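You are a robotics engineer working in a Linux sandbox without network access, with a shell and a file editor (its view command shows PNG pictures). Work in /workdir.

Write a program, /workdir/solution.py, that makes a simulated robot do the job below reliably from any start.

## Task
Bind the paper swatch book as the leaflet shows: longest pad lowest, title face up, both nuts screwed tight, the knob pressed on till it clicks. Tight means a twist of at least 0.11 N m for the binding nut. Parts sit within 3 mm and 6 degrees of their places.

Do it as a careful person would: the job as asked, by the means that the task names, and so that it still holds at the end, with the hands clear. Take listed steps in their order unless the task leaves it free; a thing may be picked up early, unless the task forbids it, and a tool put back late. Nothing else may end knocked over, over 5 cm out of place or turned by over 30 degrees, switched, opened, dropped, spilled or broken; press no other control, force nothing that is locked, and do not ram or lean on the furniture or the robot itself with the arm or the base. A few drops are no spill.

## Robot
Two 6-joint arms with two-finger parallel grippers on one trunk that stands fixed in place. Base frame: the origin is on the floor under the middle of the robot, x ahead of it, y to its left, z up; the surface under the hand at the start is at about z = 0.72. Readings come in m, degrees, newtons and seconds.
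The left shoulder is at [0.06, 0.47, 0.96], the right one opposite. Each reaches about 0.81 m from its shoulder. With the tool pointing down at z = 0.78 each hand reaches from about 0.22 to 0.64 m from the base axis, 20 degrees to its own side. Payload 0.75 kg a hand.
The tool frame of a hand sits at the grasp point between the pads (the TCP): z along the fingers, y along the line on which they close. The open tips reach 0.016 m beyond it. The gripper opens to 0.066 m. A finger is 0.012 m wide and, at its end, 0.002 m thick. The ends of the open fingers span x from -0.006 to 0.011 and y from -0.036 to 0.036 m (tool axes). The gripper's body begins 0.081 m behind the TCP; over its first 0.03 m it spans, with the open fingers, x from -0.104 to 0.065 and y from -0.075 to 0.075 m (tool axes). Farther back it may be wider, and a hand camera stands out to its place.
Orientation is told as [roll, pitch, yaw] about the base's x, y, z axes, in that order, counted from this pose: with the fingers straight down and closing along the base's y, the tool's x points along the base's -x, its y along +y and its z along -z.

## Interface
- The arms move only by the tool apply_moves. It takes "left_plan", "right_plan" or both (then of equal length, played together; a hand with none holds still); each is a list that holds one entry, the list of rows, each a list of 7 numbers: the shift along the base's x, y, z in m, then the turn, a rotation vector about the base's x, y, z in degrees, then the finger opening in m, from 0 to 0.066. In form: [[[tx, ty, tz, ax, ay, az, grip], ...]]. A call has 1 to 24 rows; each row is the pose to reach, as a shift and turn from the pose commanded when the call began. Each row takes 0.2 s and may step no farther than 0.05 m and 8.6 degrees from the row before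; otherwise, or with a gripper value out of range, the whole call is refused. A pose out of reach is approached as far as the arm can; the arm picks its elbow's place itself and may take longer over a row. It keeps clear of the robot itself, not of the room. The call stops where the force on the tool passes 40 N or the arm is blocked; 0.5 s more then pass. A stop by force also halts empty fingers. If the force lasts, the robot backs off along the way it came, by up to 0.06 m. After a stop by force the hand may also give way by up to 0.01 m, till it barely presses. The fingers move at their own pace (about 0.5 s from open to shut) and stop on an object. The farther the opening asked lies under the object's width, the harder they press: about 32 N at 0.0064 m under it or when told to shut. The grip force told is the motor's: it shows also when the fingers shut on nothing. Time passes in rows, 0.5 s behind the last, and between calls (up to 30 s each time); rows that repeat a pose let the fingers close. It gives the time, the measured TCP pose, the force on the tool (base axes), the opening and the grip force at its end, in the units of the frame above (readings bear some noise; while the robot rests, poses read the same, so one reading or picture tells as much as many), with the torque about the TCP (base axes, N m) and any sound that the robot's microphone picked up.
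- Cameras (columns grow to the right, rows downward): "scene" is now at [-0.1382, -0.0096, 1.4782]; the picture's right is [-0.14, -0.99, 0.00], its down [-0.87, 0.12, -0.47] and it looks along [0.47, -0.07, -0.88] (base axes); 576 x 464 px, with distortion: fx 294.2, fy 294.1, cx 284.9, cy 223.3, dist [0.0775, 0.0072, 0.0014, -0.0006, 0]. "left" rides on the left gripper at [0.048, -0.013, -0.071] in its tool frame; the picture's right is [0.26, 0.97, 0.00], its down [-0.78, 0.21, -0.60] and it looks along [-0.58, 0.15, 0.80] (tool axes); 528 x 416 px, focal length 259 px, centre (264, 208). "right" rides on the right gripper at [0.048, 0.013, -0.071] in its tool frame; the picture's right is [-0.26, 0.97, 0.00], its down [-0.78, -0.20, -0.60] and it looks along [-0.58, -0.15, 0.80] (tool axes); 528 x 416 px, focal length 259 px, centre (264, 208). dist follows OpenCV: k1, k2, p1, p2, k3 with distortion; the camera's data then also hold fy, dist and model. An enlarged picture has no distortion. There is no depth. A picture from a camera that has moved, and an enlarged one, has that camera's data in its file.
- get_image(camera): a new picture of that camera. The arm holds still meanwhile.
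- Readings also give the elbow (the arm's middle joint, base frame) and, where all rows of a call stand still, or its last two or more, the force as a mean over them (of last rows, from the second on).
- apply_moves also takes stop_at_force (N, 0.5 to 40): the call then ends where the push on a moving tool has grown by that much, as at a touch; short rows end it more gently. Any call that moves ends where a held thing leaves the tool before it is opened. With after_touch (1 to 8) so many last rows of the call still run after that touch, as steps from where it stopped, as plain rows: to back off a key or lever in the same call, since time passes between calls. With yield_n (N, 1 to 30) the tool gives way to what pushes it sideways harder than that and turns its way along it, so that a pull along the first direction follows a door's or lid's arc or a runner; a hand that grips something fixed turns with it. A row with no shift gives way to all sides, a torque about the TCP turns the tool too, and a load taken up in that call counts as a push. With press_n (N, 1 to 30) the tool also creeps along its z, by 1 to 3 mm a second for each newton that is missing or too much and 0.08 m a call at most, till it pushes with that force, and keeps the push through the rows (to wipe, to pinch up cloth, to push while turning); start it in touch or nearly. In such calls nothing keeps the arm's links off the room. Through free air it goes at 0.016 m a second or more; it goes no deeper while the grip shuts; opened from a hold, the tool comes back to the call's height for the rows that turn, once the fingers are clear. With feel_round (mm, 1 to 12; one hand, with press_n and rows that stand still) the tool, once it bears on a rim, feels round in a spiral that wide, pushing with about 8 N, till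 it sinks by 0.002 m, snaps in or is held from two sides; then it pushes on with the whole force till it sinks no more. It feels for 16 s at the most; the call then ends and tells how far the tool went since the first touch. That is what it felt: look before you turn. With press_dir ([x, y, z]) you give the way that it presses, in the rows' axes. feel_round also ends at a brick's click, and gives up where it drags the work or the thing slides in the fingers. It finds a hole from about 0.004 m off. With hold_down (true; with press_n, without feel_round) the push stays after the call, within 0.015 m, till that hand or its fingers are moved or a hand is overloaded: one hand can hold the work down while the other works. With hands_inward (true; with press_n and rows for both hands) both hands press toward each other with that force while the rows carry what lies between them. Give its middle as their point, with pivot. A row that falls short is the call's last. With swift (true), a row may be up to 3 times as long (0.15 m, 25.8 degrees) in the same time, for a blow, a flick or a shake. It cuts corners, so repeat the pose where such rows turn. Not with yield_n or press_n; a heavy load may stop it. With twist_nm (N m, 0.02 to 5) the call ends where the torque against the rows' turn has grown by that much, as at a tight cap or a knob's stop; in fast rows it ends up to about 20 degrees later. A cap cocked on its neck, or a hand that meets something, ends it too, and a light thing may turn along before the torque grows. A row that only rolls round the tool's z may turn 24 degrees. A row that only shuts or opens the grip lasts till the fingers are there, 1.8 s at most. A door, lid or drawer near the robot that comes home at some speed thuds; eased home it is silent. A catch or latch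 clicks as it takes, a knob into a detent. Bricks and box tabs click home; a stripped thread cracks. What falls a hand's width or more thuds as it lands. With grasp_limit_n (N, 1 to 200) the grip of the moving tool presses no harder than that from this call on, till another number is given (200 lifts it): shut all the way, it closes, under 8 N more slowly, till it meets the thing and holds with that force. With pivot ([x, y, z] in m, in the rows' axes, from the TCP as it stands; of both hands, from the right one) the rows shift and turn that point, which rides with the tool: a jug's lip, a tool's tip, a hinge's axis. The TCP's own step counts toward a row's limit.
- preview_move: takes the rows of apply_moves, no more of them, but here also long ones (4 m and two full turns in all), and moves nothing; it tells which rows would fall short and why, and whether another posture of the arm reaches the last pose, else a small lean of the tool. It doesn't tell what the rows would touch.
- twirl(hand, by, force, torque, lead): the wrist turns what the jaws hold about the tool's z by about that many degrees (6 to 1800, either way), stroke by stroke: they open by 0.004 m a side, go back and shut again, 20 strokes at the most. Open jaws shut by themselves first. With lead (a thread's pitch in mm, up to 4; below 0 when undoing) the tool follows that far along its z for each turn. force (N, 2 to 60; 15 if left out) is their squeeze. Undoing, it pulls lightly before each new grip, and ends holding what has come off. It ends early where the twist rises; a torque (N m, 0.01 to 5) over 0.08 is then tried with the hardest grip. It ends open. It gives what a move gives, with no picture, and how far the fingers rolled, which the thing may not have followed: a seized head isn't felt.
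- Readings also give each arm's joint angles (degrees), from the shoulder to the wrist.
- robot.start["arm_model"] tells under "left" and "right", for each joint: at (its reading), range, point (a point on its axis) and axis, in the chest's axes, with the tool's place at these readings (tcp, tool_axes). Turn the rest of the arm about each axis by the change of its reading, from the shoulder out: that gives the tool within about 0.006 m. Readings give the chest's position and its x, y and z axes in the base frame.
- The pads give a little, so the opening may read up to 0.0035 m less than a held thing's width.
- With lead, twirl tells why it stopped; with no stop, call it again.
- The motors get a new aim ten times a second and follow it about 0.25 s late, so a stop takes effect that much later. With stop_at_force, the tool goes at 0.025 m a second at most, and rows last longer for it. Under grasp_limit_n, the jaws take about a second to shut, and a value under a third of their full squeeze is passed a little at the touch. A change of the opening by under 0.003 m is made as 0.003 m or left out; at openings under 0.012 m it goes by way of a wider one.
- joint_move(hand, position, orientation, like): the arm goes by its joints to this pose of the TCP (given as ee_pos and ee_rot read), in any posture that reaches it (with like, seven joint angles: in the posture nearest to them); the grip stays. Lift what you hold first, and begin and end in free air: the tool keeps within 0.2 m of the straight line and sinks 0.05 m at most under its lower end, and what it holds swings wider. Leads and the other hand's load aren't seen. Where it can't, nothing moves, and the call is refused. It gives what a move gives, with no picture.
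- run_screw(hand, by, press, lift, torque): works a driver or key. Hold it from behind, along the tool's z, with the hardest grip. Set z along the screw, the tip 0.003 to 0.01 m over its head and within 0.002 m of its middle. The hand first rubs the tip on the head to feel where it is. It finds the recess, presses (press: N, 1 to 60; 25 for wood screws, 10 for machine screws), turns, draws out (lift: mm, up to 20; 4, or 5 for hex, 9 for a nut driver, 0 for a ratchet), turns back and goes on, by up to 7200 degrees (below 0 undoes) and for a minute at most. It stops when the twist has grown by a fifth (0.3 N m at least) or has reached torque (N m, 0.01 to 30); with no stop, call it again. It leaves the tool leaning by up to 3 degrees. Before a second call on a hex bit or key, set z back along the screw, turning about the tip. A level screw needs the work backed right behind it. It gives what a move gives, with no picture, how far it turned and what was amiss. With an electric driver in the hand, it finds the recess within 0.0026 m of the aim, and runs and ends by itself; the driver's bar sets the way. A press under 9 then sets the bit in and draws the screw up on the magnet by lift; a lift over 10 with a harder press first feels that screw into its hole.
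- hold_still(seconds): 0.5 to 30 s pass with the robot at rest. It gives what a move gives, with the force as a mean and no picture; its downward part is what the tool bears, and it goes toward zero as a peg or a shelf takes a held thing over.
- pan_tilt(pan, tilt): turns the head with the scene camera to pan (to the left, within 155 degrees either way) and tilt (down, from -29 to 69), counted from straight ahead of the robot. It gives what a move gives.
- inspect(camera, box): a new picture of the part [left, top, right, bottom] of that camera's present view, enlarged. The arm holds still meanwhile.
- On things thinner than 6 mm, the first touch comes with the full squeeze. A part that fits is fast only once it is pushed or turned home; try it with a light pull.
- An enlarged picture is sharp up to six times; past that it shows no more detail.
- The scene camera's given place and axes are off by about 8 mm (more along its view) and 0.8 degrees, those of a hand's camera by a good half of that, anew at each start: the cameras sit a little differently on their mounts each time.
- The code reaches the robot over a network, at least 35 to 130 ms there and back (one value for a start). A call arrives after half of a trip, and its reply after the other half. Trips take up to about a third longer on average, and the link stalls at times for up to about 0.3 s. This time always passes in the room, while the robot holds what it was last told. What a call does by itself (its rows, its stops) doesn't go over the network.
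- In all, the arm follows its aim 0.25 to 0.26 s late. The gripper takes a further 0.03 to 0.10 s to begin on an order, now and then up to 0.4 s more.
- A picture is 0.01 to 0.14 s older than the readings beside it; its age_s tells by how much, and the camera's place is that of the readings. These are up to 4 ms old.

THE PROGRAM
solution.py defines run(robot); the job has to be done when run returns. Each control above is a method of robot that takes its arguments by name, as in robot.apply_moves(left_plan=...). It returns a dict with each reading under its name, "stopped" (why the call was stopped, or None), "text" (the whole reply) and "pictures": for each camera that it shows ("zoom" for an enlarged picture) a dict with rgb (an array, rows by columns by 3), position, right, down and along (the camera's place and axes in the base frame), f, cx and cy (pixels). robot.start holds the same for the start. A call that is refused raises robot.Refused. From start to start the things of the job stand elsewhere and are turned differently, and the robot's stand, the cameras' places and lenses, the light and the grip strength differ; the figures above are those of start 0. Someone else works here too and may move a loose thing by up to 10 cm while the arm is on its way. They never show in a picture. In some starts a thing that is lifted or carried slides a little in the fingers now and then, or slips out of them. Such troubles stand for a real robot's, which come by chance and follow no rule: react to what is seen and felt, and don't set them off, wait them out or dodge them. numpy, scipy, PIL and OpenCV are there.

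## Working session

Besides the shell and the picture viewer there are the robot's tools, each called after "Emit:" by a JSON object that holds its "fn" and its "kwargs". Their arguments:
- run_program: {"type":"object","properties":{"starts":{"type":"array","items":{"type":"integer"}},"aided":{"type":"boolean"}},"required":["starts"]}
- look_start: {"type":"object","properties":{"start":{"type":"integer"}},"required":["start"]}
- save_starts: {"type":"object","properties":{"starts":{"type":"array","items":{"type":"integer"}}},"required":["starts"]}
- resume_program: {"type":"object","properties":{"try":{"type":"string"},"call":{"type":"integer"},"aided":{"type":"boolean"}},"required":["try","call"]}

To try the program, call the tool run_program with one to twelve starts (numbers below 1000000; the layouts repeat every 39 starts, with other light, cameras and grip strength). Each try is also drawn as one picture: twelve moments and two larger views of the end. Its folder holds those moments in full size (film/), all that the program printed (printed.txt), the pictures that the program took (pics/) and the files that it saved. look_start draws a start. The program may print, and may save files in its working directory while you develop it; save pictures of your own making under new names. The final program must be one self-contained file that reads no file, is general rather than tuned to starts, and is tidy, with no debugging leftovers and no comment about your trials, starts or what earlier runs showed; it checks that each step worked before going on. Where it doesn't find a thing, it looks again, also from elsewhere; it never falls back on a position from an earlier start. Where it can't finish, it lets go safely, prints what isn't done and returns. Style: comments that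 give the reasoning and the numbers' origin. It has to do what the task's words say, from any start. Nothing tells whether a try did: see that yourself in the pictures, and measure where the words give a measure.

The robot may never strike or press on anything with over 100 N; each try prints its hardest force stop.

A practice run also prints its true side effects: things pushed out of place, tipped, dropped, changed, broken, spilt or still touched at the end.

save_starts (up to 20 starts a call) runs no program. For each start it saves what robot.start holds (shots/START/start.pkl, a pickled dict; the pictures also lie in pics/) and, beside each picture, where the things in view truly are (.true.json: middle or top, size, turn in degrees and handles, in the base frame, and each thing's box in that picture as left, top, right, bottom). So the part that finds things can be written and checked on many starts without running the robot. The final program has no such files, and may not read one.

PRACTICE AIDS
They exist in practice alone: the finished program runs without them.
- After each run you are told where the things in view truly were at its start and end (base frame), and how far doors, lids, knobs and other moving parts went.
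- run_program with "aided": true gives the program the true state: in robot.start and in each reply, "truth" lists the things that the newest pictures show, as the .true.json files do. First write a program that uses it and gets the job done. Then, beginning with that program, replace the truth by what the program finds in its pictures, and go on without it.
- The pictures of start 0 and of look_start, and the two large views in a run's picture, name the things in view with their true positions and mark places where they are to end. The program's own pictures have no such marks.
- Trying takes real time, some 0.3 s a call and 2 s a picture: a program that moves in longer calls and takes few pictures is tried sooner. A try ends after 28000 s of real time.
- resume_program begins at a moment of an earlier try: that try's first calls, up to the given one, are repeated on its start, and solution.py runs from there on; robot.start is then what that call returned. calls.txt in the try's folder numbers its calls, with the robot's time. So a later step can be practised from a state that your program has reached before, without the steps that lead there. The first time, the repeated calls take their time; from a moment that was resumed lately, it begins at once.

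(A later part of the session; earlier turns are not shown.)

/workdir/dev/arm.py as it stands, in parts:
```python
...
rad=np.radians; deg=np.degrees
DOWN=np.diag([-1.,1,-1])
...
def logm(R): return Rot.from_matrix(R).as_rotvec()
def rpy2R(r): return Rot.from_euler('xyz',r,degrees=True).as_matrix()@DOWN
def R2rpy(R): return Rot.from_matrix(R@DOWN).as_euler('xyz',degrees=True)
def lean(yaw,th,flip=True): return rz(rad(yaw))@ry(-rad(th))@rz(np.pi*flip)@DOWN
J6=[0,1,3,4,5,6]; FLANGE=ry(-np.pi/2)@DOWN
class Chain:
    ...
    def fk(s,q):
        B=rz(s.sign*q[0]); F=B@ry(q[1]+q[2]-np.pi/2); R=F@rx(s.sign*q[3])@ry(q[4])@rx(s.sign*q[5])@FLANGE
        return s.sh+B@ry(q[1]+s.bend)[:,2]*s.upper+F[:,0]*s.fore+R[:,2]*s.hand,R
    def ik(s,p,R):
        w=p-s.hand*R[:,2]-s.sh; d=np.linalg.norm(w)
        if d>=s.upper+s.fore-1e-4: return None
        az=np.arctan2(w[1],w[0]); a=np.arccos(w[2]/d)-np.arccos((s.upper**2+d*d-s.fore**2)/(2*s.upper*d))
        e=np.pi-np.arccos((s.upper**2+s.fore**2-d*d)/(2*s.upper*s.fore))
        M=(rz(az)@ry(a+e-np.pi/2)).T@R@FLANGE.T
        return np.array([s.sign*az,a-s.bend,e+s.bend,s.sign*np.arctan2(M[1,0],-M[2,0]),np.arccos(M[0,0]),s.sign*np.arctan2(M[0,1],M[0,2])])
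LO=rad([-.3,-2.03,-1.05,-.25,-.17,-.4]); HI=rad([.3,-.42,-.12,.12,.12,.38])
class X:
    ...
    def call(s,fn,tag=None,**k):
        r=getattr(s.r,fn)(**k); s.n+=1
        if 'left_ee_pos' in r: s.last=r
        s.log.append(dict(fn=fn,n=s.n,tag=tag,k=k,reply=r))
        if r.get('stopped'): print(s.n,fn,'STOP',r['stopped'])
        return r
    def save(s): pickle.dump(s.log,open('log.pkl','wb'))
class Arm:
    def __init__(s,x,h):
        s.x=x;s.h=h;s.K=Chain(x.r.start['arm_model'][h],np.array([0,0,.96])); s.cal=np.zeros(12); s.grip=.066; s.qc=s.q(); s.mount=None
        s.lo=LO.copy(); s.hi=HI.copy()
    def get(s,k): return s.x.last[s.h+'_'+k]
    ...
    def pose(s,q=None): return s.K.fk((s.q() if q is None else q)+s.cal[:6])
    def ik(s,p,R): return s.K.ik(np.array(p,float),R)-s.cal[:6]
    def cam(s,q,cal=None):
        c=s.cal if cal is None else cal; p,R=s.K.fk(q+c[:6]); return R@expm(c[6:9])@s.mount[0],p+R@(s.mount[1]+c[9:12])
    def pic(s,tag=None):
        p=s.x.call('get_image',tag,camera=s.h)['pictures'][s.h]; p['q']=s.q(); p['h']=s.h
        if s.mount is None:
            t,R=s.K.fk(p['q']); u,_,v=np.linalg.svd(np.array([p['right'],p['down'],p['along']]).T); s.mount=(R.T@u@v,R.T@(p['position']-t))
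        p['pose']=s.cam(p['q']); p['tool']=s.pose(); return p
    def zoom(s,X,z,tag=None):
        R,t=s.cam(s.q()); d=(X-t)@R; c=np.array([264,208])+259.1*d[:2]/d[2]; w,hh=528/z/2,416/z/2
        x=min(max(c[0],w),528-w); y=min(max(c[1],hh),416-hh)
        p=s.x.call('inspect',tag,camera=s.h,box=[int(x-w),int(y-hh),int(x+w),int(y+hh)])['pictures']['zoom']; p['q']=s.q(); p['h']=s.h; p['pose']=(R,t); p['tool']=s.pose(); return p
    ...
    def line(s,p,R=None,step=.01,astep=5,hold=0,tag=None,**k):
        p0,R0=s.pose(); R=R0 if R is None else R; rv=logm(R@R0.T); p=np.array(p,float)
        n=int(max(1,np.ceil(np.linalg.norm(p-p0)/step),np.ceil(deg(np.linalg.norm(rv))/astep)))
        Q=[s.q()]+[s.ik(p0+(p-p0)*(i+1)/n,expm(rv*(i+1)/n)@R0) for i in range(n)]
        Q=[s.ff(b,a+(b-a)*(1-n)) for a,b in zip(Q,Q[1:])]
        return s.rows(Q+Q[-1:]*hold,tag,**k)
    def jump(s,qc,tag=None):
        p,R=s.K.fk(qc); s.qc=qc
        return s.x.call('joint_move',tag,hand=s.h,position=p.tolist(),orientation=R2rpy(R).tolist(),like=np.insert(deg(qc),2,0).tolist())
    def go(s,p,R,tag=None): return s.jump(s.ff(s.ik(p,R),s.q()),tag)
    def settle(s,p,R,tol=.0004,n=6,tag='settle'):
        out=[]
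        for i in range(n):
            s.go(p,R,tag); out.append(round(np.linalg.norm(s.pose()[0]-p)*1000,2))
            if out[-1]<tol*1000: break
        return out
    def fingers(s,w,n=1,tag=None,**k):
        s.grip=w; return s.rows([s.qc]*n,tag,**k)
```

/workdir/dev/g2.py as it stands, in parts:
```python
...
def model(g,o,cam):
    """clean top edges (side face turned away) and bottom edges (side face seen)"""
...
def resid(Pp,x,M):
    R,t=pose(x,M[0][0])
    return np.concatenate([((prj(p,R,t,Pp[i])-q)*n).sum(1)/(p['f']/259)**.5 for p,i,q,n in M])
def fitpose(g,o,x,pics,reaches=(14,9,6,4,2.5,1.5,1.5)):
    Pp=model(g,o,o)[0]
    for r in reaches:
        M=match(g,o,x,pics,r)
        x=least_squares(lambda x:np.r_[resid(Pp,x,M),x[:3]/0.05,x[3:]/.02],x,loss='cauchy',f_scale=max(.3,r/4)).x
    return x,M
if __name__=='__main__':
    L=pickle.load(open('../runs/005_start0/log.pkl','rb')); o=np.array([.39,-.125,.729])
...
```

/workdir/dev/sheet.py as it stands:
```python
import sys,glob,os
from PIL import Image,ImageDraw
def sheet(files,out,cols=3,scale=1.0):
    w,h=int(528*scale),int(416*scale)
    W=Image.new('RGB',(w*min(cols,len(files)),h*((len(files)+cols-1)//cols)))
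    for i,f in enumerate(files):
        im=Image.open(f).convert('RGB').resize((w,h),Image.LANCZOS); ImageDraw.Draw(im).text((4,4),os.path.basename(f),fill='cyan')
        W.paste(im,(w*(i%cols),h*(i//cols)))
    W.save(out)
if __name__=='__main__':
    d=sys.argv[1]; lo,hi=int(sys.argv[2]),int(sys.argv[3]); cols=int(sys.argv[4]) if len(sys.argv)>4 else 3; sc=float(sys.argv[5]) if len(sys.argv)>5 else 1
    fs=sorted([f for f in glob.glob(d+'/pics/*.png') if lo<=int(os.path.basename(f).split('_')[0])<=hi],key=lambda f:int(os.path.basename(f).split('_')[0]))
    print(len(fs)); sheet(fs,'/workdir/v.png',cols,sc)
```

```bash
cd /workdir/dev; python3 - <<'E'
s=open('g2.py').read(); s=s[s.index('PADS='):s.index("if __name__")]
s=open('vis.py').read()+s+'''
G0={'Lo':98.2,'Wo':38.65,'zj':4.47,'Li':86.85,'Wi':27.13,'e':12.1,'s':14.95,'rh':3.05}
def things(x,name): return [t for t in x.last['truth'] if t['name']==name]
def devcal(a,o):
    sg=-a.K.sign; bx,by=o[:2]; D=[]; Pp=model(G0,o,o)[0]; prev=None
    y0=np.clip(by+.2*sg,*sorted([.1*sg,.4*sg]))
    for px,py,pz,yaw,th,fl in [(.40,y0,.9,0,0,0),(.36,y0,.9,100,0,0),(.42,y0,.92,-20*sg,15,1),(.5,y0,.86,0,25,1),(.40,y0-.06*sg,.86,-30*sg,20,1),(.42,y0,.82,-10*sg,10,1)]:
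        if yaw==100: yaw=-100*sg
        a.go([px,py,pz],lean(yaw,th,fl)); a.x.call('hold_still',seconds=.5); p=a.pic('cal'); best=None
        for x0 in ([prev] if prev is not None else [])+[np.r_[i,j,0,0,0,.003] for i in(0,-.05,.05) for j in(0,-.05,.05)]:
            x,M=fitpose(G0,o,x0,[p]); r=resid(Pp,x,M); sc=(np.abs(r)<.7).sum()
            if best is None or sc>best[0]: best=(sc,x,len(r))
            if sc>.9*len(r) and sc>100: break
        prev=best[1]
        if best[0]>.85*best[2]: D.append((p['q'],*pose(best[1],p)))
    def f(v):
        out=[]
        for q,R,t in D:
            Rc,tc=a.cam(q,v); out+=[deg(logm(Rc@R.T))*3,(tc+Rc[:,2]*.13-t-R[:,2]*.13)*1000]
        return np.r_[np.ravel(out),v[:6]*4,v[6:9]*20,v[9:]*50]
    r=least_squares(f,np.zeros(12)); a.cal=r.x; print(a.h,len(D),'cal',deg(r.x[:9]).round(2),(r.x[9:]*1000).round(1),np.std(r.fun).round(2))
def begin(robot):
    x=X(robot); A={h:Arm(x,h) for h in('left','right')}
    c=things(x,'posted back cover')[0]['centre']; o=np.r_[c[:2],.729]; x.log[0]['o']=o
    A['left'].go([.3,.38,.98],DOWN); A['right'].go([.33,-.35,.98],DOWN)
    return x,A,o
def tcp(tip,R): return np.array(tip)-R[:,2]*.016
def st(a,msg=''):
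    p,R=a.pose(); print(a.x.n,msg,'tip',((p+R[:,2]*.016)*1000).round(1),'w',a.get('grip_width'),a.get('finger_force'),'F',a.get('ft_force'),'T',a.get('ft_torque'))
'''
open('devcal.py','w').write(s)
E
cat > e6.py <<'E'
def run(robot):
    x,A,o=begin(robot); a=A['right']
    try:
        devcal(a,o); x.log[0]['cal']=a.cal
        def tr(l): return [(t['centre'],t['yaw'],t['tilt']) for t in x.last['truth'] if abs(t['size'][1]-l)<.002 and t['name']=='swatch pad']
        R=lean(0,22); g=o+[-.053+.067-.012-.04,-.134,.010]; corner=.006*np.sin(rad(22))
        tip=g+[0,0,-.0015+corner]
        a.go(tcp(tip+[0,0,.04],R),R); a.pic('above'); a.line(tcp(tip+[0,0,.002],R)); print(a.settle(tcp(tip,R),R)); a.pic('at'); st(a,'at')
        a.fingers(0,3); st(a,'shut'); a.pic('shut'); print(tr(.134))
        a.line(tcp(tip+[0,0,.06],R)); a.pic('up'); st(a,'up'); print(tr(.134))
        # lay it flat in the gap
        t2=tip+[0,.061,-.010]
        a.go(tcp(t2+[0,0,.05],R),R); a.pic('carry'); print(tr(.134))
        a.line(tcp(t2+[0,0,.006],R)); print(a.settle(tcp(t2+[0,0,.003],R),R)); st(a,'low'); a.fingers(.062,3); a.pic('rel'); print(tr(.134))
        a.line(tcp(t2+[0,0,.03],R)); a.pic('over flat')
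        a.line(tcp(t2+[0,0,.005],R)); st(a,'near')
        for k in range(7):
            a.go(tcp(t2+[0,0,.004-.001*k],R),R); st(a,'touch %d'%k)
        a.fingers(0,3); st(a,'shut'); a.pic('shut2'); print(tr(.134))
        a.line(tcp(t2+[0,0,.08],R)); a.pic('up2'); st(a,'up'); print(tr(.134))
        a.go(tcp(t2+[.1,-.2,.2],R),R); a.go(tcp(t2+[0,0,.08],R),R); a.pic('swung'); print(tr(.134))
        t3=o+[.074-.04,0,.057+.003+corner]
        a.go(tcp(t3+[0,0,.01],R),R); a.pic('posts'); print(a.settle(tcp(t3,R),R)); a.pic('posts'); a.zoom(o+[.074,0,.06],2.5); print(tr(.134))
    finally: x.save()
E
cat arm.py devcal.py e6.py > ../solution.py
```

```text
(no output)
```

Emit:
{"fn": "run_program", "kwargs": {"starts": [10], "aided": true}}

```text
start 10: the program ran to its end; ended at 73 s after 68 calls; force stops 0; side effects: none; picture: runs/011_start10/film.png
truly, at the start (base frame, m): swatch pad middle [0.341, 0.047, 0.741], turned -90.0 degrees; swatch pad middle [0.337, -0.309, 0.741], turned -90.0 degrees; swatch pad middle [0.333, -0.485, 0.741], turned -90.0 degrees; swatch pad middle [0.329, 0.135, 0.741], turned -90.0 degrees; swatch pad middle [0.325, -0.041, 0.741], turned -90.0 degrees; swatch pad middle [0.321, -0.397, 0.741], turned -90.0 degrees; swatch pad middle [0.503, 0.135, 0.741], turned -90.0 degrees; swatch pad middle [0.507, -0.041, 0.741], turned -90.0 degrees; swatch pad middle [0.511, -0.397, 0.741], turned -90.0 degrees; front cover middle [0.516, -0.309, 0.74], turned -90.0 degrees; spine strip middle [0.52, 0.047, 0.74], turned -90.0 degrees; binding nut middle [0.614, -0.121, 0.726], turned -66.0 degrees; binding nut middle [0.591, -0.067, 0.726], turned -107.0 degrees; pull knob middle [0.513, -0.54, 0.737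], turned -42.0 degrees; posted back cover middle [0.39, -0.175, 0.758], turned -90.0 degrees; swatch kit board middle [0.41, -0.175, 0.729], turned -90.0 degrees
truly, at the end (base frame, m): swatch pad middle [0.341, 0.047, 0.741], turned -90.0 degrees; swatch pad middle [0.337, -0.24, 0.731], turned -90.0 degrees; swatch pad middle [0.333, -0.485, 0.741], turned -90.0 degrees; swatch pad middle [0.329, 0.135, 0.741], turned -90.0 degrees; swatch pad middle [0.325, -0.041, 0.741], turned -90.0 degrees; swatch pad middle [0.321, -0.397, 0.741], turned -90.0 degrees; swatch pad middle [0.503, 0.135, 0.741], turned -90.0 degrees; swatch pad middle [0.507, -0.041, 0.741], turned -90.0 degrees; swatch pad middle [0.511, -0.397, 0.741], turned -90.0 degrees; spine strip middle [0.52, 0.047, 0.74], turned -90.0 degrees; binding nut middle [0.614, -0.121, 0.726], turned -66.0 degrees; binding nut middle [0.591, -0.067, 0.726], turned -107.0 degrees; pull knob middle [0.513, -0.54, 0.737], turned -42.0 degrees; posted back cover middle [0.39, -0.175, 0.758], turned -90.0 degrees; swatch kit board middle [0.41, -0.175, 0.729], turned -90.0 degrees; swatch book leaflet middle [0.763, 0.034, 0.853], turned -85.0 degrees
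right 6 cal [ 0.08  0.03 -0.09 -0.09  0.1   1.48  0.28  0.07  0.13] [ 5.5 -2.6 -0.3] 0.16
[np.float64(4.44), np.float64(2.03), np.float64(1.29), np.float64(0.53), np.float64(1.41), np.float64(1.76)]
30 at tip [ 353.4 -308.2  740.6] w 0.0659 0.2 F [0.9, -0.7, 1.4] T [0.06, 0.05, 0.09]
31 shut tip [ 351.8 -307.6  740.5] w 0.051 20.9 F [-0.9, -1.0, 0.6] T [-0.02, -0.1, 0.05]
[([0.335, -0.307, 0.741], -89.0, 0)]
34 up tip [ 355.4 -306.9  805.8] w 0.051 21.0 F [-0.8, 0.3, -5.3] T [0.05, -0.02, -0.04]
[([0.339, -0.307, 0.806], -89.0, 1)]
[([0.336, -0.245, 0.783], -89.0, 1)]
[np.float64(1.04), np.float64(0.64), np.float64(1.52), np.float64(1.39), np.float64(1.15), np.float64(0.43)]
43 low tip [ 351.8 -247.6  732.6] w 0.051 20.7 F [-0.3, -1.1, -1.6] T [0.08, 0.02, 0.04]
[([0.335, -0.247, 0.731], -89.0, 0)]
48 near tip [ 353.1 -246.   735.7] w 0.0621 0.0 F [1.6, 1.5, 2.8] T [-0.08, -0.01, 0.01]
49 touch 0 tip [ 354.9 -245.3  735.9] w 0.0621 0.1 F [-4.2, -3.9, 2.7] T [0.11, 0.01, -0.03]
50 touch 1 tip [ 354.8 -245.5  735.3] w 0.0618 0.2 F [1.4, 0.0, 3.5] T [-0.05, -0.01, 0.01]
51 touch 2 tip [ 354.7 -245.5  735.2] w 0.0621 0.1 F [1.1, -0.5, 7.1] T [0.33, -0.04, -0.03]
52 touch 3 tip [ 354.8 -245.6  735.3] w 0.0621 0.1 F [0.0, -1.5, 8.0] T [0.25, 0.01, 0.01]
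53 touch 4 tip [ 354.9 -245.2  735.2] w 0.0613 0.1 F [-2.7, -2.1, 11.8] T [0.29, 0.06, 0.18]
54 touch 5 tip [ 355.1 -245.   735.1] w 0.061 0.1 F [-3.3, -4.3, 14.9] T [0.37, 0.05, 0.18]
55 touch 6 tip [ 355.1 -244.6  734.8] w 0.061 0.1 F [-6.0, -6.0, 18.1] T [0.42, 0.02, 0.23]
56 shut tip [ 357.9 -252.8  734.1] w 0.0 15.3 F [-3.6, -5.9, 17.9] T [-0.29, 0.01, -0.11]
[([0.337, -0.24, 0.731], -90.0, 0)]
59 up tip [ 355.1 -245.1  815.8] w 0.0 15.4 F [-0.1, -0.8, -5.9] T [0.07, -0.08, -0.04]
[([0.337, -0.24, 0.731], -90.0, 0)]
[([0.337, -0.24, 0.731], -90.0, 0)]
[np.float64(1.5), np.float64(0.18)]
[([0.337, -0.24, 0.731], -90.0, 0)]
```

```bash
cd /workdir; python3 dev/sheet.py runs/011_start10 19 70 4 0.9
```

```text
11
```

View /workdir/v.png

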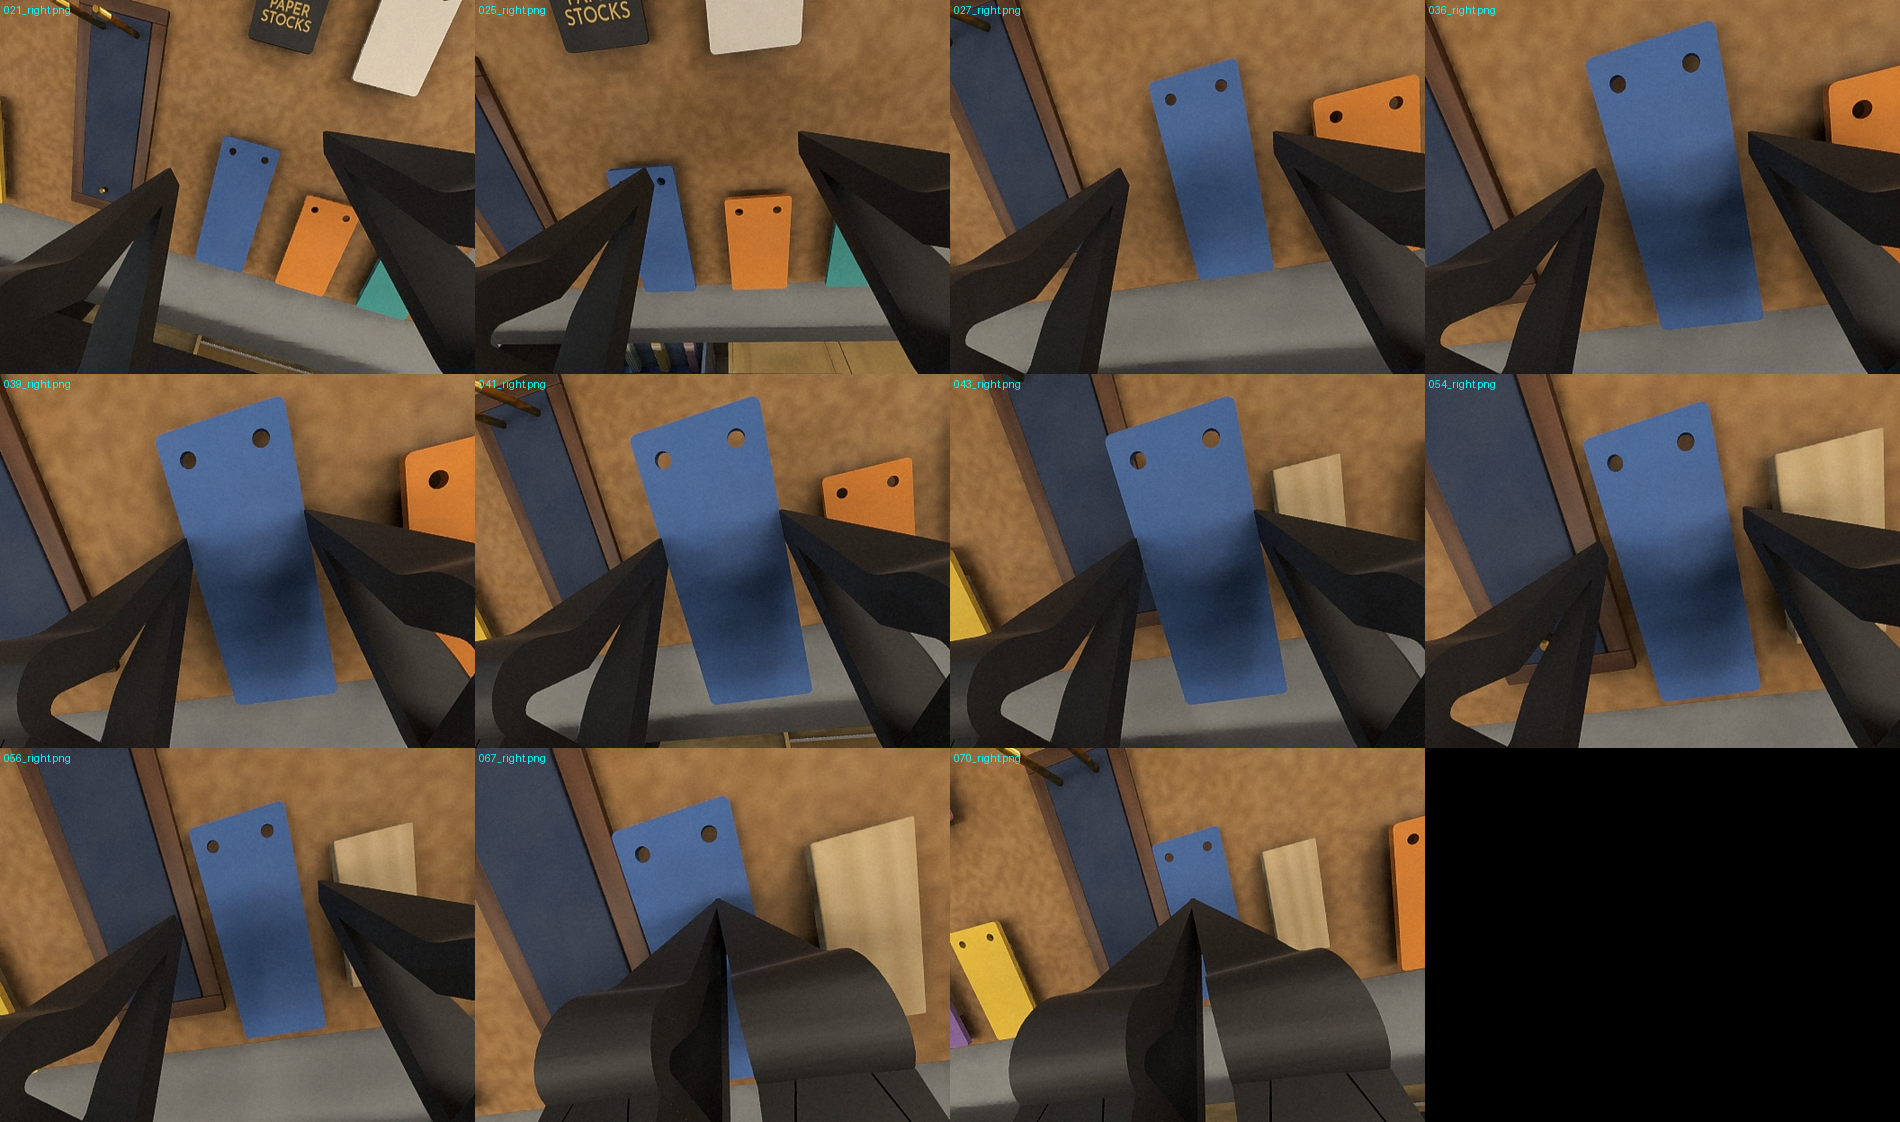

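```bash
cd /workdir/dev; cat > b1.py <<'E'
exec(open('arm.py').read())
import sys
np.set_printoptions(precision=2,suppress=True,linewidth=200)
L=pickle.load(open(sys.argv[1]+'/log.pkl','rb')); h='right'
K=Chain(L[0]['reply']['arm_model'][h],np.array([0,0,.96])); q0=None
for e in L:
    r=e['reply']
    if h+'_ee_pos' not in r: continue
    q=K.ik(np.array(r[h+'_ee_pos']),rpy2R(r[h+'_ee_rot']))
    if e['fn']=='joint_move' and e['k']['hand']==h:
        qc=rad(e['k']['like'])[J6]; print(e['n'],'mv',deg(q-q0),'lag',deg(qc-q),e['tag'])
    q0=q
E
python3 b1.py ../runs/011_start10
```

```text
2 mv [ -7.11 -22.87  31.59   0.35 -10.7   -6.79] lag [-0.09 -1.15  0.17 -0.11 -0.36 -0.22] None
3 mv [ -8.26  17.04  -2.62  -0.44 -13.71  -8.39] lag [-0.18 -0.19 -0.9  -0.05 -0.29 -0.18] None
6 mv [  2.39  -7.05   8.35  -0.04  -1.9  -97.08] lag [ 0.07 -1.23  0.01  0.28 -0.11 -0.92] None
9 mv [ -4.16   0.37  -2.6    2.24 -12.03 255.26] lag [-0.06 -0.26 -0.9  -0.04 -0.2   0.42] None
12 mv [   1.33   15.65   -5.18  -16.24  -19.14 -326.53] lag [ 0.23 -0.37 -0.76 -0.26 -0.19 -0.42] None
15 mv [  8.32 -11.02  13.91  19.02   0.61 323.28] lag [ 0.25 -1.18 -0.13  0.13 -0.12  0.19] None
18 mv [  -8.18    9.97   -5.98   -6.8     6.46 -342.93] lag [-0.19 -0.38 -0.61 -0.16 -0.36 -0.26] None
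21 mv [ 22.48  -3.43  17.   -48.7  -16.23  77.  ] lag [-0.09 -1.38  0.16  0.6  -0.42 -0.9 ] None
24 mv [-0.04  0.68 -1.02  4.61  0.   -5.34] lag [-0.42 -0.34 -0.66  0.89 -0.35 -1.2 ] settle
25 mv [-0.27 -0.    0.38 -0.94 -0.5   0.66] lag [-0.16 -0.49 -0.1   1.83  0.15 -1.86] settle
26 mv [ 0.21 -0.02 -0.02  1.27  0.37 -1.42] lag [ 0.23 -0.47 -0.47  0.56  0.08 -0.44] settle
27 mv [-0.06  0.03 -0.09  2.46 -0.05 -2.38] lag [-0.21 -0.34 -0.31 -1.9  -0.07  2.18] settle
28 mv [-0.13 -0.02  0.06 -2.37 -0.22  2.38] lag [ 0.11 -0.52 -0.06  0.1   0.22  0.34] settle
29 mv [ 0.03  0.02 -0.04 -0.17  0.12  0.38] lag [ 0.39 -0.35 -0.2   0.65  0.23 -0.6 ] settle
35 mv [ 9.41  9.44 -8.26 -3.23  3.1  11.99] lag [ 0.18 -0.15 -0.84 -0.13  0.04  0.42] None
38 mv [-0.19  0.76 -0.02  0.52  0.35 -0.38] lag [-0.2  -0.41 -0.31 -0.2  -0.08 -0.31] settle
39 mv [ 0.03  0.   -0.07  0.31 -0.25 -0.48] lag [ 0.35 -1.11 -0.16 -0.88 -0.12  0.91] settle
40 mv [ 0.02  0.01  0.05 -0.97 -0.22  0.59] lag [ 0.25 -1.16 -0.03  0.09  0.31  0.36] settle
41 mv [-0.04 -0.02 -0.02  0.4  -0.02 -0.43] lag [ 0.23 -1.23 -0.06  0.05  0.41  0.32] settle
42 mv [ 0.02 -0.    0.11 -0.62 -0.05  0.82] lag [ 0.34 -1.09 -0.12  0.37  0.45 -0.03] settle
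43 mv [ 0.03  0.    0.01  0.73  0.14 -0.94] lag [ 0.25 -1.09 -0.59 -0.06  0.31  0.13] settle
49 mv [-0.2   0.17 -0.74  2.97  0.36 -3.26] lag [-0.22 -0.29 -0.59 -0.25  0.13  0.23] None
50 mv [-0.08  0.06  0.12 -0.6  -0.26  0.92] lag [ 0.39 -0.16  0.2  -0.49  0.06  0.58] None
51 mv [-0.03 -0.02  0.16 -0.84 -0.21  0.9 ] lag [ 0.49  0.06  0.02 -0.12  0.44  0.18] None
52 mv [ 0.04  0.01 -0.08  0.29  0.17 -0.44] lag [ 0.45  0.24  0.08 -0.89  0.19  1.12] None
53 mv [ 0.09  0.05  0.05 -0.93 -0.02  1.09] lag [ 0.35  0.39  0.01 -0.44 -0.02  0.54] None
54 mv [ 0.05  0.04 -0.   -0.42  0.03  0.46] lag [ 0.15  0.54 -0.01 -0.5  -0.21  0.58] None
55 mv [ 0.06  0.09  0.01 -0.63 -0.04  0.59] lag [-0.08  0.64 -0.11 -0.36 -0.3   0.5 ] None
60 mv [-42.62 -14.65  -9.9   34.18  13.22 -72.6 ] lag [-0.64 -1.21 -1.05  1.01  0.14 -1.69] None
61 mv [ 42.19  15.12  10.01 -32.18 -13.77  69.39] lag [ 0.16 -0.3  -0.   -0.1  -0.05  0.4 ] None
63 mv [ -0.41  15.09 -23.84   7.69   7.64  -8.93] lag [-0.29 -0.36 -0.89  0.03 -0.01 -0.41] None
65 mv [-0.04  1.24  0.33 -1.29 -1.35  1.44] lag [ 0.07 -0.32 -0.05 -0.08 -0.28  0.18] settle
66 mv [ 0.01  0.1   0.    0.49 -0.06 -0.37] lag [ 0.19 -0.43 -0.22 -0.2  -0.22 -0.23] settle
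```

```bash
cd /workdir/dev; cat > b2.py <<'E'
exec(open('arm.py').read()); exec(open('devcal.py').read())
L=pickle.load(open('../runs/011_start10/log.pkl','rb')); ims=[]
for e in L:
    if 'right_grip_width' in e['reply']: w=e['reply']['right_grip_width']
    if e['fn']=='get_image' and e['tag'] in('above','up','up2'):
        p=e['reply']['pictures']['right']; t,R=p['tool']; im=cv2.resize(p['rgb'],None,fx=1.5,fy=1.5,interpolation=cv2.INTER_CUBIC); im=(255*(im/255)**.6).astype(np.uint8)
        for sg in(-1,1):
            P=np.array([[x,sg*(w*500+y),z] for x,y,z in [(-6,0,16),(6,0,16),(-6,2,16),(6,2,16),(-6,0,-20),(16,0,-20),(16,13,-20),(-6,13,-20),(-6,0,-50),(24,0,-50),(24,28,-50),(-6,28,-50)]])/1000
            uv=prj(p,*p['pose'],t+P@R.T)*1.5
            cv2.polylines(im,[cv2.convexHull(uv.astype(np.int32))],True,(0,255,0),1)
            for u in uv: cv2.circle(im,tuple(map(int,u)),2,(255,0,0),-1)
        ims.append(im)
save('../v.png',ims,3)
E
python3 b2.py
```

```text
(no output)
```

View /workdir/v.png

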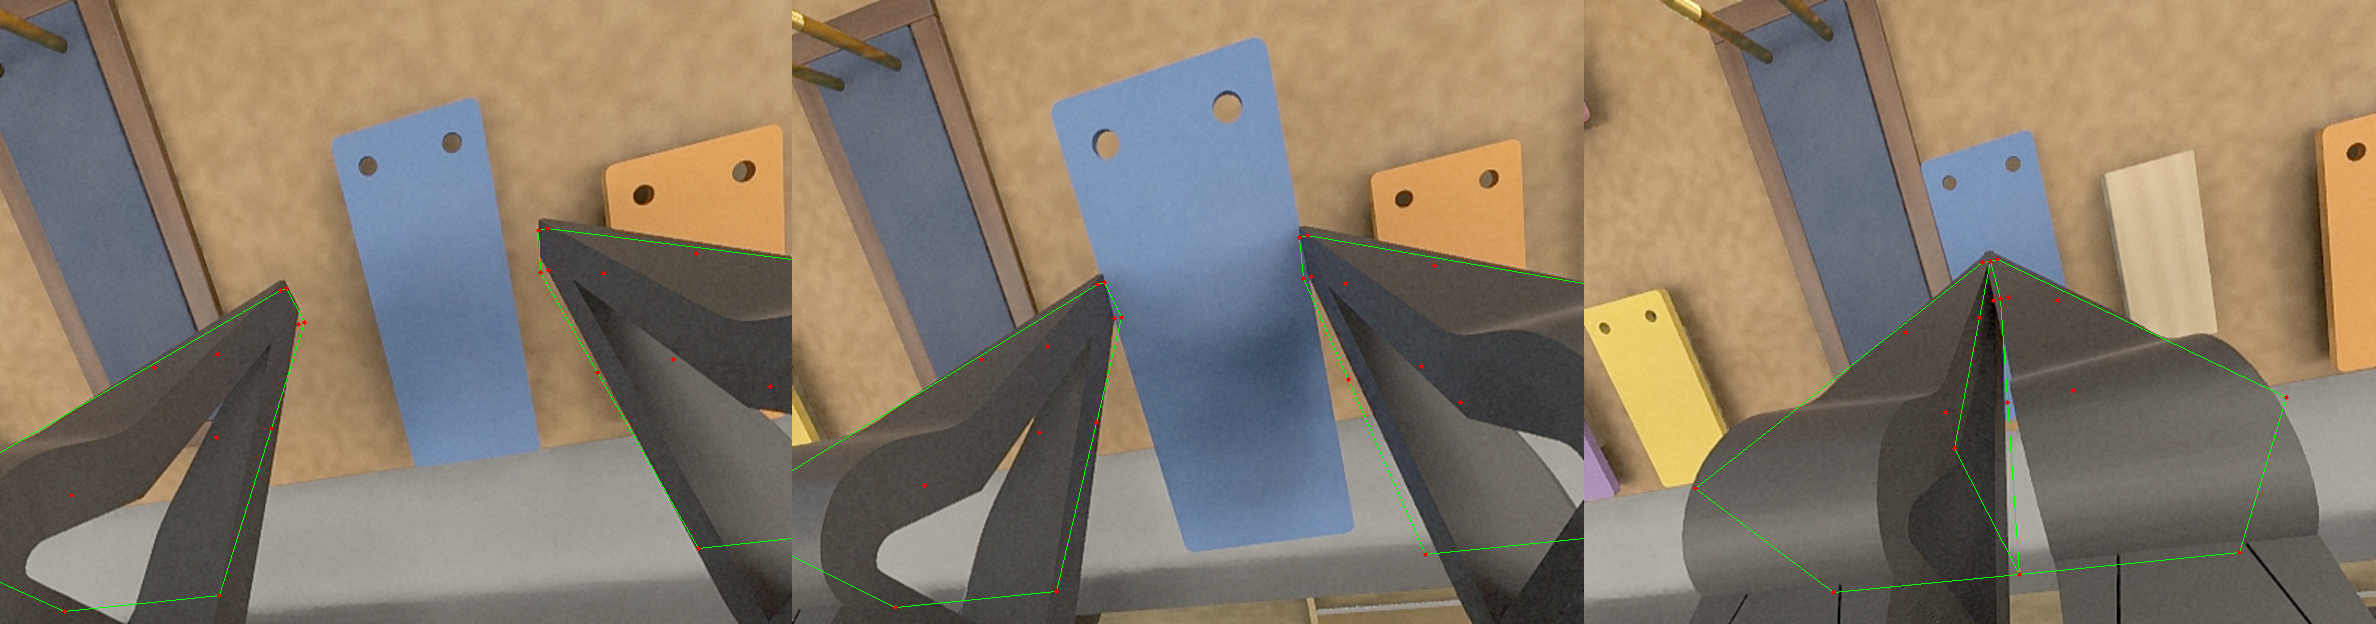

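```bash
cd /workdir/dev; python3 - <<'E'
s=open('arm.py').read()
s=s.replace("""        p,R=s.K.fk(qc); s.qc=qc
        return s.x.call('joint_move',tag,hand=s.h,position=p.tolist(),orientation=R2rpy(R).tolist(),like=np.insert(deg(qc),2,0).tolist())""","""        p,R=s.K.fk(qc); s.qc=qc; q0=s.q()
        r=s.x.call('joint_move',tag,hand=s.h,position=p.tolist(),orientation=R2rpy(R).tolist(),like=np.insert(deg(qc),2,0).tolist())
        q=s.q(); up=q-q0>rad(.15); dn=q-q0<-rad(.15); e=np.clip((qc-q)-np.where(up,s.hi,s.lo),-rad(.5),rad(.5))*[.3,.6,.4,0,.2,0]*s.learn
        s.hi+=e*up; s.lo+=e*dn
        return r""").replace("s.lo=LO.copy();","s.learn=1; s.lo=LO.copy();")
open('arm.py','w').write(s)
E
cat > e7.py <<'E'
def run(robot):
    x,A,o=begin(robot); a=A['right']
    try:
        devcal(a,o); x.log[0]['cal']=a.cal
        def tr(n): print('   ',[(t['centre'],t['yaw'],t['tilt']) for t in things(x,n)])
        def extra(r): print('   TEXT',[l for l in r['text'].split('\n') if not l.startswith(('left','right_','chest','head','time'))],r['stopped'])
        R=lean(0,0); a.go([.43,-.25,.9],R)
        n=min(things(x,'binding nut'),key=lambda t:t['centre'][0]); tip=np.r_[n['centre'][:2],.729+.002]
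        a.fingers(.035); a.go(tcp(tip+[0,0,.04],R),R); a.pic('nut above'); a.line(tcp(tip+[0,0,.003],R)); print(a.settle(tcp(tip,R),R)); a.pic('nut at'); st(a,'at')
        a.fingers(0,3); st(a,'shut'); a.line(tcp(tip+[0,0,.075],R)); a.pic('nut up'); a.zoom(a.pose()[0]+[0,0,-.01],3); tr('binding nut')
        top=o+[.074,-.015,.057+.002]
        a.go(tcp(top+[-.02,0,.004],R),R); a.pic('beside'); a.zoom(top,2.5)
        a.go(tcp(top+[0,0,.004],R),R); print(a.settle(tcp(top+[0,0,.002],R),R)); a.pic('over'); a.zoom(top,3); st(a,'over'); tr('binding nut')
        a.learn=0
        for k in range(1,9):
            r=a.go(tcp(top+[0,0,.002-.0012*k],R),R); st(a,'down %d'%k); extra(r)
        tr('binding nut'); a.zoom(top,3)
        for k in range(5):
            r=x.call('twirl',hand='right',by=360,force=15,lead=1.0); st(a,'twirl'); extra(r); tr('binding nut'); a.zoom(top,3)
    finally: x.save()
E
cat arm.py devcal.py e7.py > ../solution.py
```

```text
(no output)
```

Emit:
{"fn": "run_program", "kwargs": {"starts": [0], "aided": true}}

```text
start 0: the program crashed; ended at 9 s after 9 calls; force stops 0; side effects: none; picture: runs/012_start0/film.png
truly, at the start (base frame, m): swatch pad middle [0.341, 0.097, 0.741], turned -90.0 degrees; swatch pad middle [0.337, -0.259, 0.741], turned -90.0 degrees; swatch pad middle [0.333, -0.435, 0.741], turned -90.0 degrees; swatch pad middle [0.329, 0.185, 0.741], turned -90.0 degrees; swatch pad middle [0.325, 0.009, 0.741], turned -90.0 degrees; swatch pad middle [0.321, -0.347, 0.741], turned -90.0 degrees; swatch pad middle [0.503, 0.185, 0.741], turned -90.0 degrees; swatch pad middle [0.507, 0.009, 0.741], turned -90.0 degrees; swatch pad middle [0.511, -0.347, 0.741], turned -90.0 degrees; front cover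 middle [0.516, -0.259, 0.74], turned -90.0 degrees; spine strip middle [0.52, 0.097, 0.74], turned -90.0 degrees; binding nut middle [0.431, -0.296, 0.735], turned -164.0 degrees; binding nut middle [0.579, -0.422, 0.726], turned 31.0 degrees; pull knob middle [0.478, -0.491, 0.737], turned -32.0 degrees; posted back cover middle [0.39, -0.125, 0.758], turned -90.0 degrees; swatch kit board middle [0.41, -0.125, 0.729], turned -90.0 degrees
truly, at the end (base frame, m): swatch pad middle [0.341, 0.097, 0.741], turned -90.0 degrees; swatch pad middle [0.337, -0.259, 0.741], turned -90.0 degrees; swatch pad middle [0.333, -0.435, 0.741], turned -90.0 degrees; swatch pad middle [0.329, 0.185, 0.741], turned -90.0 degrees; swatch pad middle [0.325, 0.009, 0.741], turned -90.0 degrees; swatch pad middle [0.321, -0.347, 0.741], turned -90.0 degrees; swatch pad middle [0.503, 0.185, 0.741], turned -90.0 degrees; swatch pad middle [0.507, 0.009, 0.741], turned -90.0 degrees; swatch pad middle [0.511, -0.347, 0.741], turned -90.0 degrees; front cover middle [0.516, -0.259, 0.74], turned -90.0 degrees; spine strip middle [0.52, 0.097, 0.74], turned -90.0 degrees; binding nut middle [0.431, -0.296, 0.735], turned -164.0 degrees; posted back cover middle [0.39, -0.125, 0.758], turned -90.0 degrees; swatch kit board middle [0.41, -0.125, 0.729], turned -90.0 degrees
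Traceback (most recent call last):
  File "solution.py", line 211, in run
    devcal(a,o); x.log[0]['cal']=a.cal
    ~~~~~~^^^^^
  File "solution.py", line 187, in devcal
    a.go([px,py,pz],lean(yaw,th,fl)); a.x.call('hold_still',seconds=.5); p=a.pic('cal'); best=None
    ~~~~^^^^^^^^^^^^^^^^^^^^^^^^^^^^
  File "solution.py", line 84, in go
    def go(s,p,R,tag=None): return s.jump(s.ff(s.ik(p,R),s.q()),tag)
                                   ~~~~~~^^^^^^^^^^^^^^^^^^^^^^^^^^^
  File "solution.py", line 80, in jump
    r=s.x.call('joint_move',tag,hand=s.h,position=p.tolist(),orientation=R2rpy(R).tolist(),like=np.insert(deg(qc),2,0).tolist())
  File "solution.py", line 36, in call
    r=getattr(s.r,fn)(**k); s.n+=1
Refused: it found no way there; nothing moved
```

```bash
cd /workdir/dev; sed -i 's/(.42,y0,.92,-20\*sg,15,1),(.5,y0,.86,0,25,1),(.40,y0-.06\*sg,.86,-30\*sg,20,1),(.42,y0,.82,-10\*sg,10,1)/(.42,y0,.92,20*sg,15,1),(.5,y0,.86,5*sg,25,1),(.44,y0-.1*sg,.86,-10*sg,20,1),(.42,y0,.82,10*sg,10,1)/' devcal.py; cat arm.py devcal.py e7.py > ../solution.py
```

```text
(no output)
```

Emit:
{"fn": "run_program", "kwargs": {"starts": [0], "aided": true}}

```text
start 0: the program ran to its end; ended at 348 s after 67 calls; force stops 0; side effects: sb back is still touched; sb nut0 is still touched; picture: runs/013_start0/film.png
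truly, at the start (base frame, m): swatch pad middle [0.341, 0.097, 0.741], turned -90.0 degrees; swatch pad middle [0.337, -0.259, 0.741], turned -90.0 degrees; swatch pad middle [0.333, -0.435, 0.741], turned -90.0 degrees; swatch pad middle [0.329, 0.185, 0.741], turned -90.0 degrees; swatch pad middle [0.325, 0.009, 0.741], turned -90.0 degrees; swatch pad middle [0.321, -0.347, 0.741], turned -90.0 degrees; swatch pad middle [0.503, 0.185, 0.741], turned -90.0 degrees; swatch pad middle [0.507, 0.009, 0.741], turned -90.0 degrees; swatch pad middle [0.511, -0.347, 0.741], turned -90.0 degrees; front cover middle [0.516, -0.259, 0.74], turned -90.0 degrees; spine strip middle [0.52, 0.097, 0.74], turned -90.0 degrees; binding nut middle [0.431, -0.296, 0.735], turned -164.0 degrees; binding nut middle [0.579, -0.422, 0.726], turned 31.0 degrees; pull knob middle [0.478, -0.491, 0.737], turned -32.0 degrees; posted back cover middle [0.39, -0.125, 0.758], turned -90.0 degrees; swatch kit board middle [0.41, -0.125, 0.729], turned -90.0 degrees
truly, at the end (base frame, m): swatch pad middle [0.341, 0.097, 0.741], turned -90.0 degrees; swatch pad middle [0.337, -0.259, 0.741], turned -90.0 degrees; swatch pad middle [0.333, -0.435, 0.741], turned -90.0 degrees; swatch pad middle [0.329, 0.185, 0.741], turned -90.0 degrees; swatch pad middle [0.325, 0.009, 0.741], turned -90.0 degrees; swatch pad middle [0.321, -0.347, 0.741], turned -90.0 degrees; swatch pad middle [0.503, 0.185, 0.741], turned -90.0 degrees; swatch pad middle [0.507, 0.009, 0.741], turned -90.0 degrees; swatch pad middle [0.511, -0.347, 0.741], turned -90.0 degrees; front cover middle [0.516, -0.259, 0.74], turned -90.0 degrees; spine strip middle [0.52, 0.097, 0.74], turned -90.0 degrees; binding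 nut middle [0.463, -0.14, 0.79], turned -117.0 degrees; pull knob middle [0.478, -0.491, 0.737], turned -32.0 degrees; swatch kit board middle [0.41, -0.125, 0.729], turned -90.0 degrees; posted back cover middle [0.389, -0.125, 0.759], turned -90.0 degrees; swatch book leaflet middle [0.74, 0.112, 0.853], turned -88.0 degrees
.58)]
48 over tip [ 464.5 -140.2  789.7] w 0.0144 32.4 F [-1.7, -1.1, -1.3] T [0.08, -0.05, -0.09]
    [([0.463, -0.14, 0.794], -164.0, 0), ([0.579, -0.422, 0.726], 31.0, 0)]
49 down 1 tip [ 463.7 -140.   788.6] w 0.0144 32.1 F [1.8, 1.2, 1.7] T [-0.06, -0.01, -0.03]
   TEXT [] None
50 down 2 tip [ 464.8 -140.7  788.5] w 0.0144 32.5 F [-6.5, -6.5, 2.6] T [-0.01, 0.1, 0.04]
   TEXT [] None
51 down 3 tip [ 464.8 -139.7  786.9] w 0.0144 31.8 F [-1.2, -0.7, 2.3] T [-0.1, 0.01, -0.09]
   TEXT [] None
52 down 4 tip [ 464.7 -139.9  785.9] w 0.0144 32.3 F [0.6, 0.4, 2.4] T [0.01, 0.09, 0.05]
   TEXT [] None
53 down 5 tip [ 464.7 -139.5  785.1] w 0.0144 32.4 F [-1.3, -0.2, 2.6] T [-0.18, 0.11, -0.05]
   TEXT [] None
54 down 6 tip [ 464.8 -139.5  785. ] w 0.0144 33.0 F [-7.0, -5.3, 4.1] T [0.09, -0.04, 0.11]
   TEXT [] None
55 down 7 tip [ 464.9 -139.5  785. ] w 0.0144 32.6 F [1.7, 1.0, 6.4] T [-0.11, 0.19, -0.14]
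   TEXT [] None
56 down 8 tip [ 465.  -139.4  784.9] w 0.0144 31.8 F [-2.0, -1.7, 9.8] T [0.09, 0.14, 0.03]
   TEXT [] None
    [([0.464, -0.14, 0.789], -164.0, 0), ([0.579, -0.422, 0.726], 31.0, 0)]
58 twirl tip [ 464.5 -137.3  778.8] w 0.0659 0.1 F [-4.0, -2.6, 1.7] T [0.05, -0.02, 0.05]
   TEXT ['fingers rolled: 292.0', 'strokes: 5'] None
    [([0.463, -0.141, 0.788], -122.0, 0), ([0.579, -0.422, 0.726], 31.0, 0)]
60 twirl STOP the grip shut on nothing
60 twirl tip [ 467.1 -135.6  760.7] w 0.0104 14.2 F [-2.4, -1.0, 0.2] T [0.02, -0.1, -0.08]
   TEXT ['fingers rolled: 1.0', 'strokes: 1', 'stopped: the grip shut on nothing'] the grip shut on nothing
    [([0.464, -0.14, 0.788], -123.0, 0), ([0.579, -0.422, 0.726], 31.0, 0)]
62 twirl tip [ 471.  -136.5  741.3] w 0.0659 0.0 F [3.5, 3.5, -0.2] T [0.02, 0.06, 0.03]
   TEXT ['fingers rolled: 3.0', 'strokes: 3'] None
    [([0.464, -0.141, 0.788], -125.0, 0), ([0.579, -0.422, 0.726], 31.0, 0)]
64 twirl STOP the grip shut on nothing
64 twirl tip [ 462.9 -125.7  738.5] w 0.0239 14.4 F [-4.2, -2.9, 2.8] T [0.11, -0.19, 0.13]
   TEXT ['fingers rolled: 1.0', 'strokes: 2', 'stopped: the grip shut on nothing'] the grip shut on nothing
    [([0.464, -0.14, 0.788], -123.0, 0), ([0.579, -0.422, 0.726], 31.0, 0)]
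66 twirl STOP the grip shut on nothing
66 twirl tip [ 461.9 -124.2  740.1] w 0.0192 14.5 F [-2.6, -2.0, -1.0] T [0.07, -0.07, 0.2]
   TEXT ['fingers rolled: 0.0', 'strokes: 0', 'stopped: the grip shut on nothing'] the grip shut on nothing
    [([0.463, -0.14, 0.79], -117.0, 1), ([0.579, -0.422, 0.726], 31.0, 0)]
```

```bash
cd /workdir; head -c 1500 runs/013_start0/printed.txt; python3 dev/sheet.py runs/013_start0 27 70 4 0.9
```

```text
right 6 cal [ 0.12 -0.2   0.19 -0.01 -0.27  0.29 -0.46  0.1   0.01] [ 5.   1.7 -3.4] 0.27
[np.float64(0.64), np.float64(0.41), np.float64(0.8), np.float64(0.54), np.float64(1.14), np.float64(0.65)]
32 at tip [ 431.6 -296.3  731.1] w 0.035 0.1 F [4.2, 1.9, -3.0] T [-0.02, 0.01, 0.08]
33 shut tip [ 431.3 -295.7  731.2] w 0.0144 32.5 F [3.5, 2.6, -0.5] T [-0.03, -0.02, -0.04]
    [([0.43, -0.297, 0.811], -164.0, 0), ([0.579, -0.422, 0.726], 31.0, 0)]
[np.float64(0.5), np.float64(0.69), np.float64(0.7), np.float64(1.41), np.float64(1.1), np.float64(0.58)]
48 over tip [ 464.5 -140.2  789.7] w 0.0144 32.4 F [-1.7, -1.1, -1.3] T [0.08, -0.05, -0.09]
    [([0.463, -0.14, 0.794], -164.0, 0), ([0.579, -0.422, 0.726], 31.0, 0)]
49 down 1 tip [ 463.7 -140.   788.6] w 0.0144 32.1 F [1.8, 1.2, 1.7] T [-0.06, -0.01, -0.03]
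   TEXT [] None
50 down 2 tip [ 464.8 -140.7  788.5] w 0.0144 32.5 F [-6.5, -6.5, 2.6] T [-0.01, 0.1, 0.04]
   TEXT [] None
51 down 3 tip [ 464.8 -139.7  786.9] w 0.0144 31.8 F [-1.2, -0.7, 2.3] T [-0.1, 0.01, -0.09]
   TEXT [] None
52 down 4 tip [ 464.7 -139.9  785.9] w 0.0144 32.3 F [0.6, 0.4, 2.4] T [0.01, 0.09, 0.05]
   TEXT [] None
53 down 5 tip [ 464.7 -139.5  785.1] w 0.0144 32.4 F [-1.3, -0.2, 2.6] T [-0.18, 0.11, -0.05]
   TEXT [] None
54 down 6 tip [ 464.8 -139.5  785. ] w 0.0144 33.0 F [-7.0, -5.3, 4.1] T [0.09, -0.04, 0.11]
   TEXT [] None
55 down 7 tip [ 464.9 -139.5  785. ] w 0.0144 32.6 F [1.7, 1.0, 6.4] T [-0.11, 0.19, -0.14]
   TEXT [] None
56 down 8 tip 11
```

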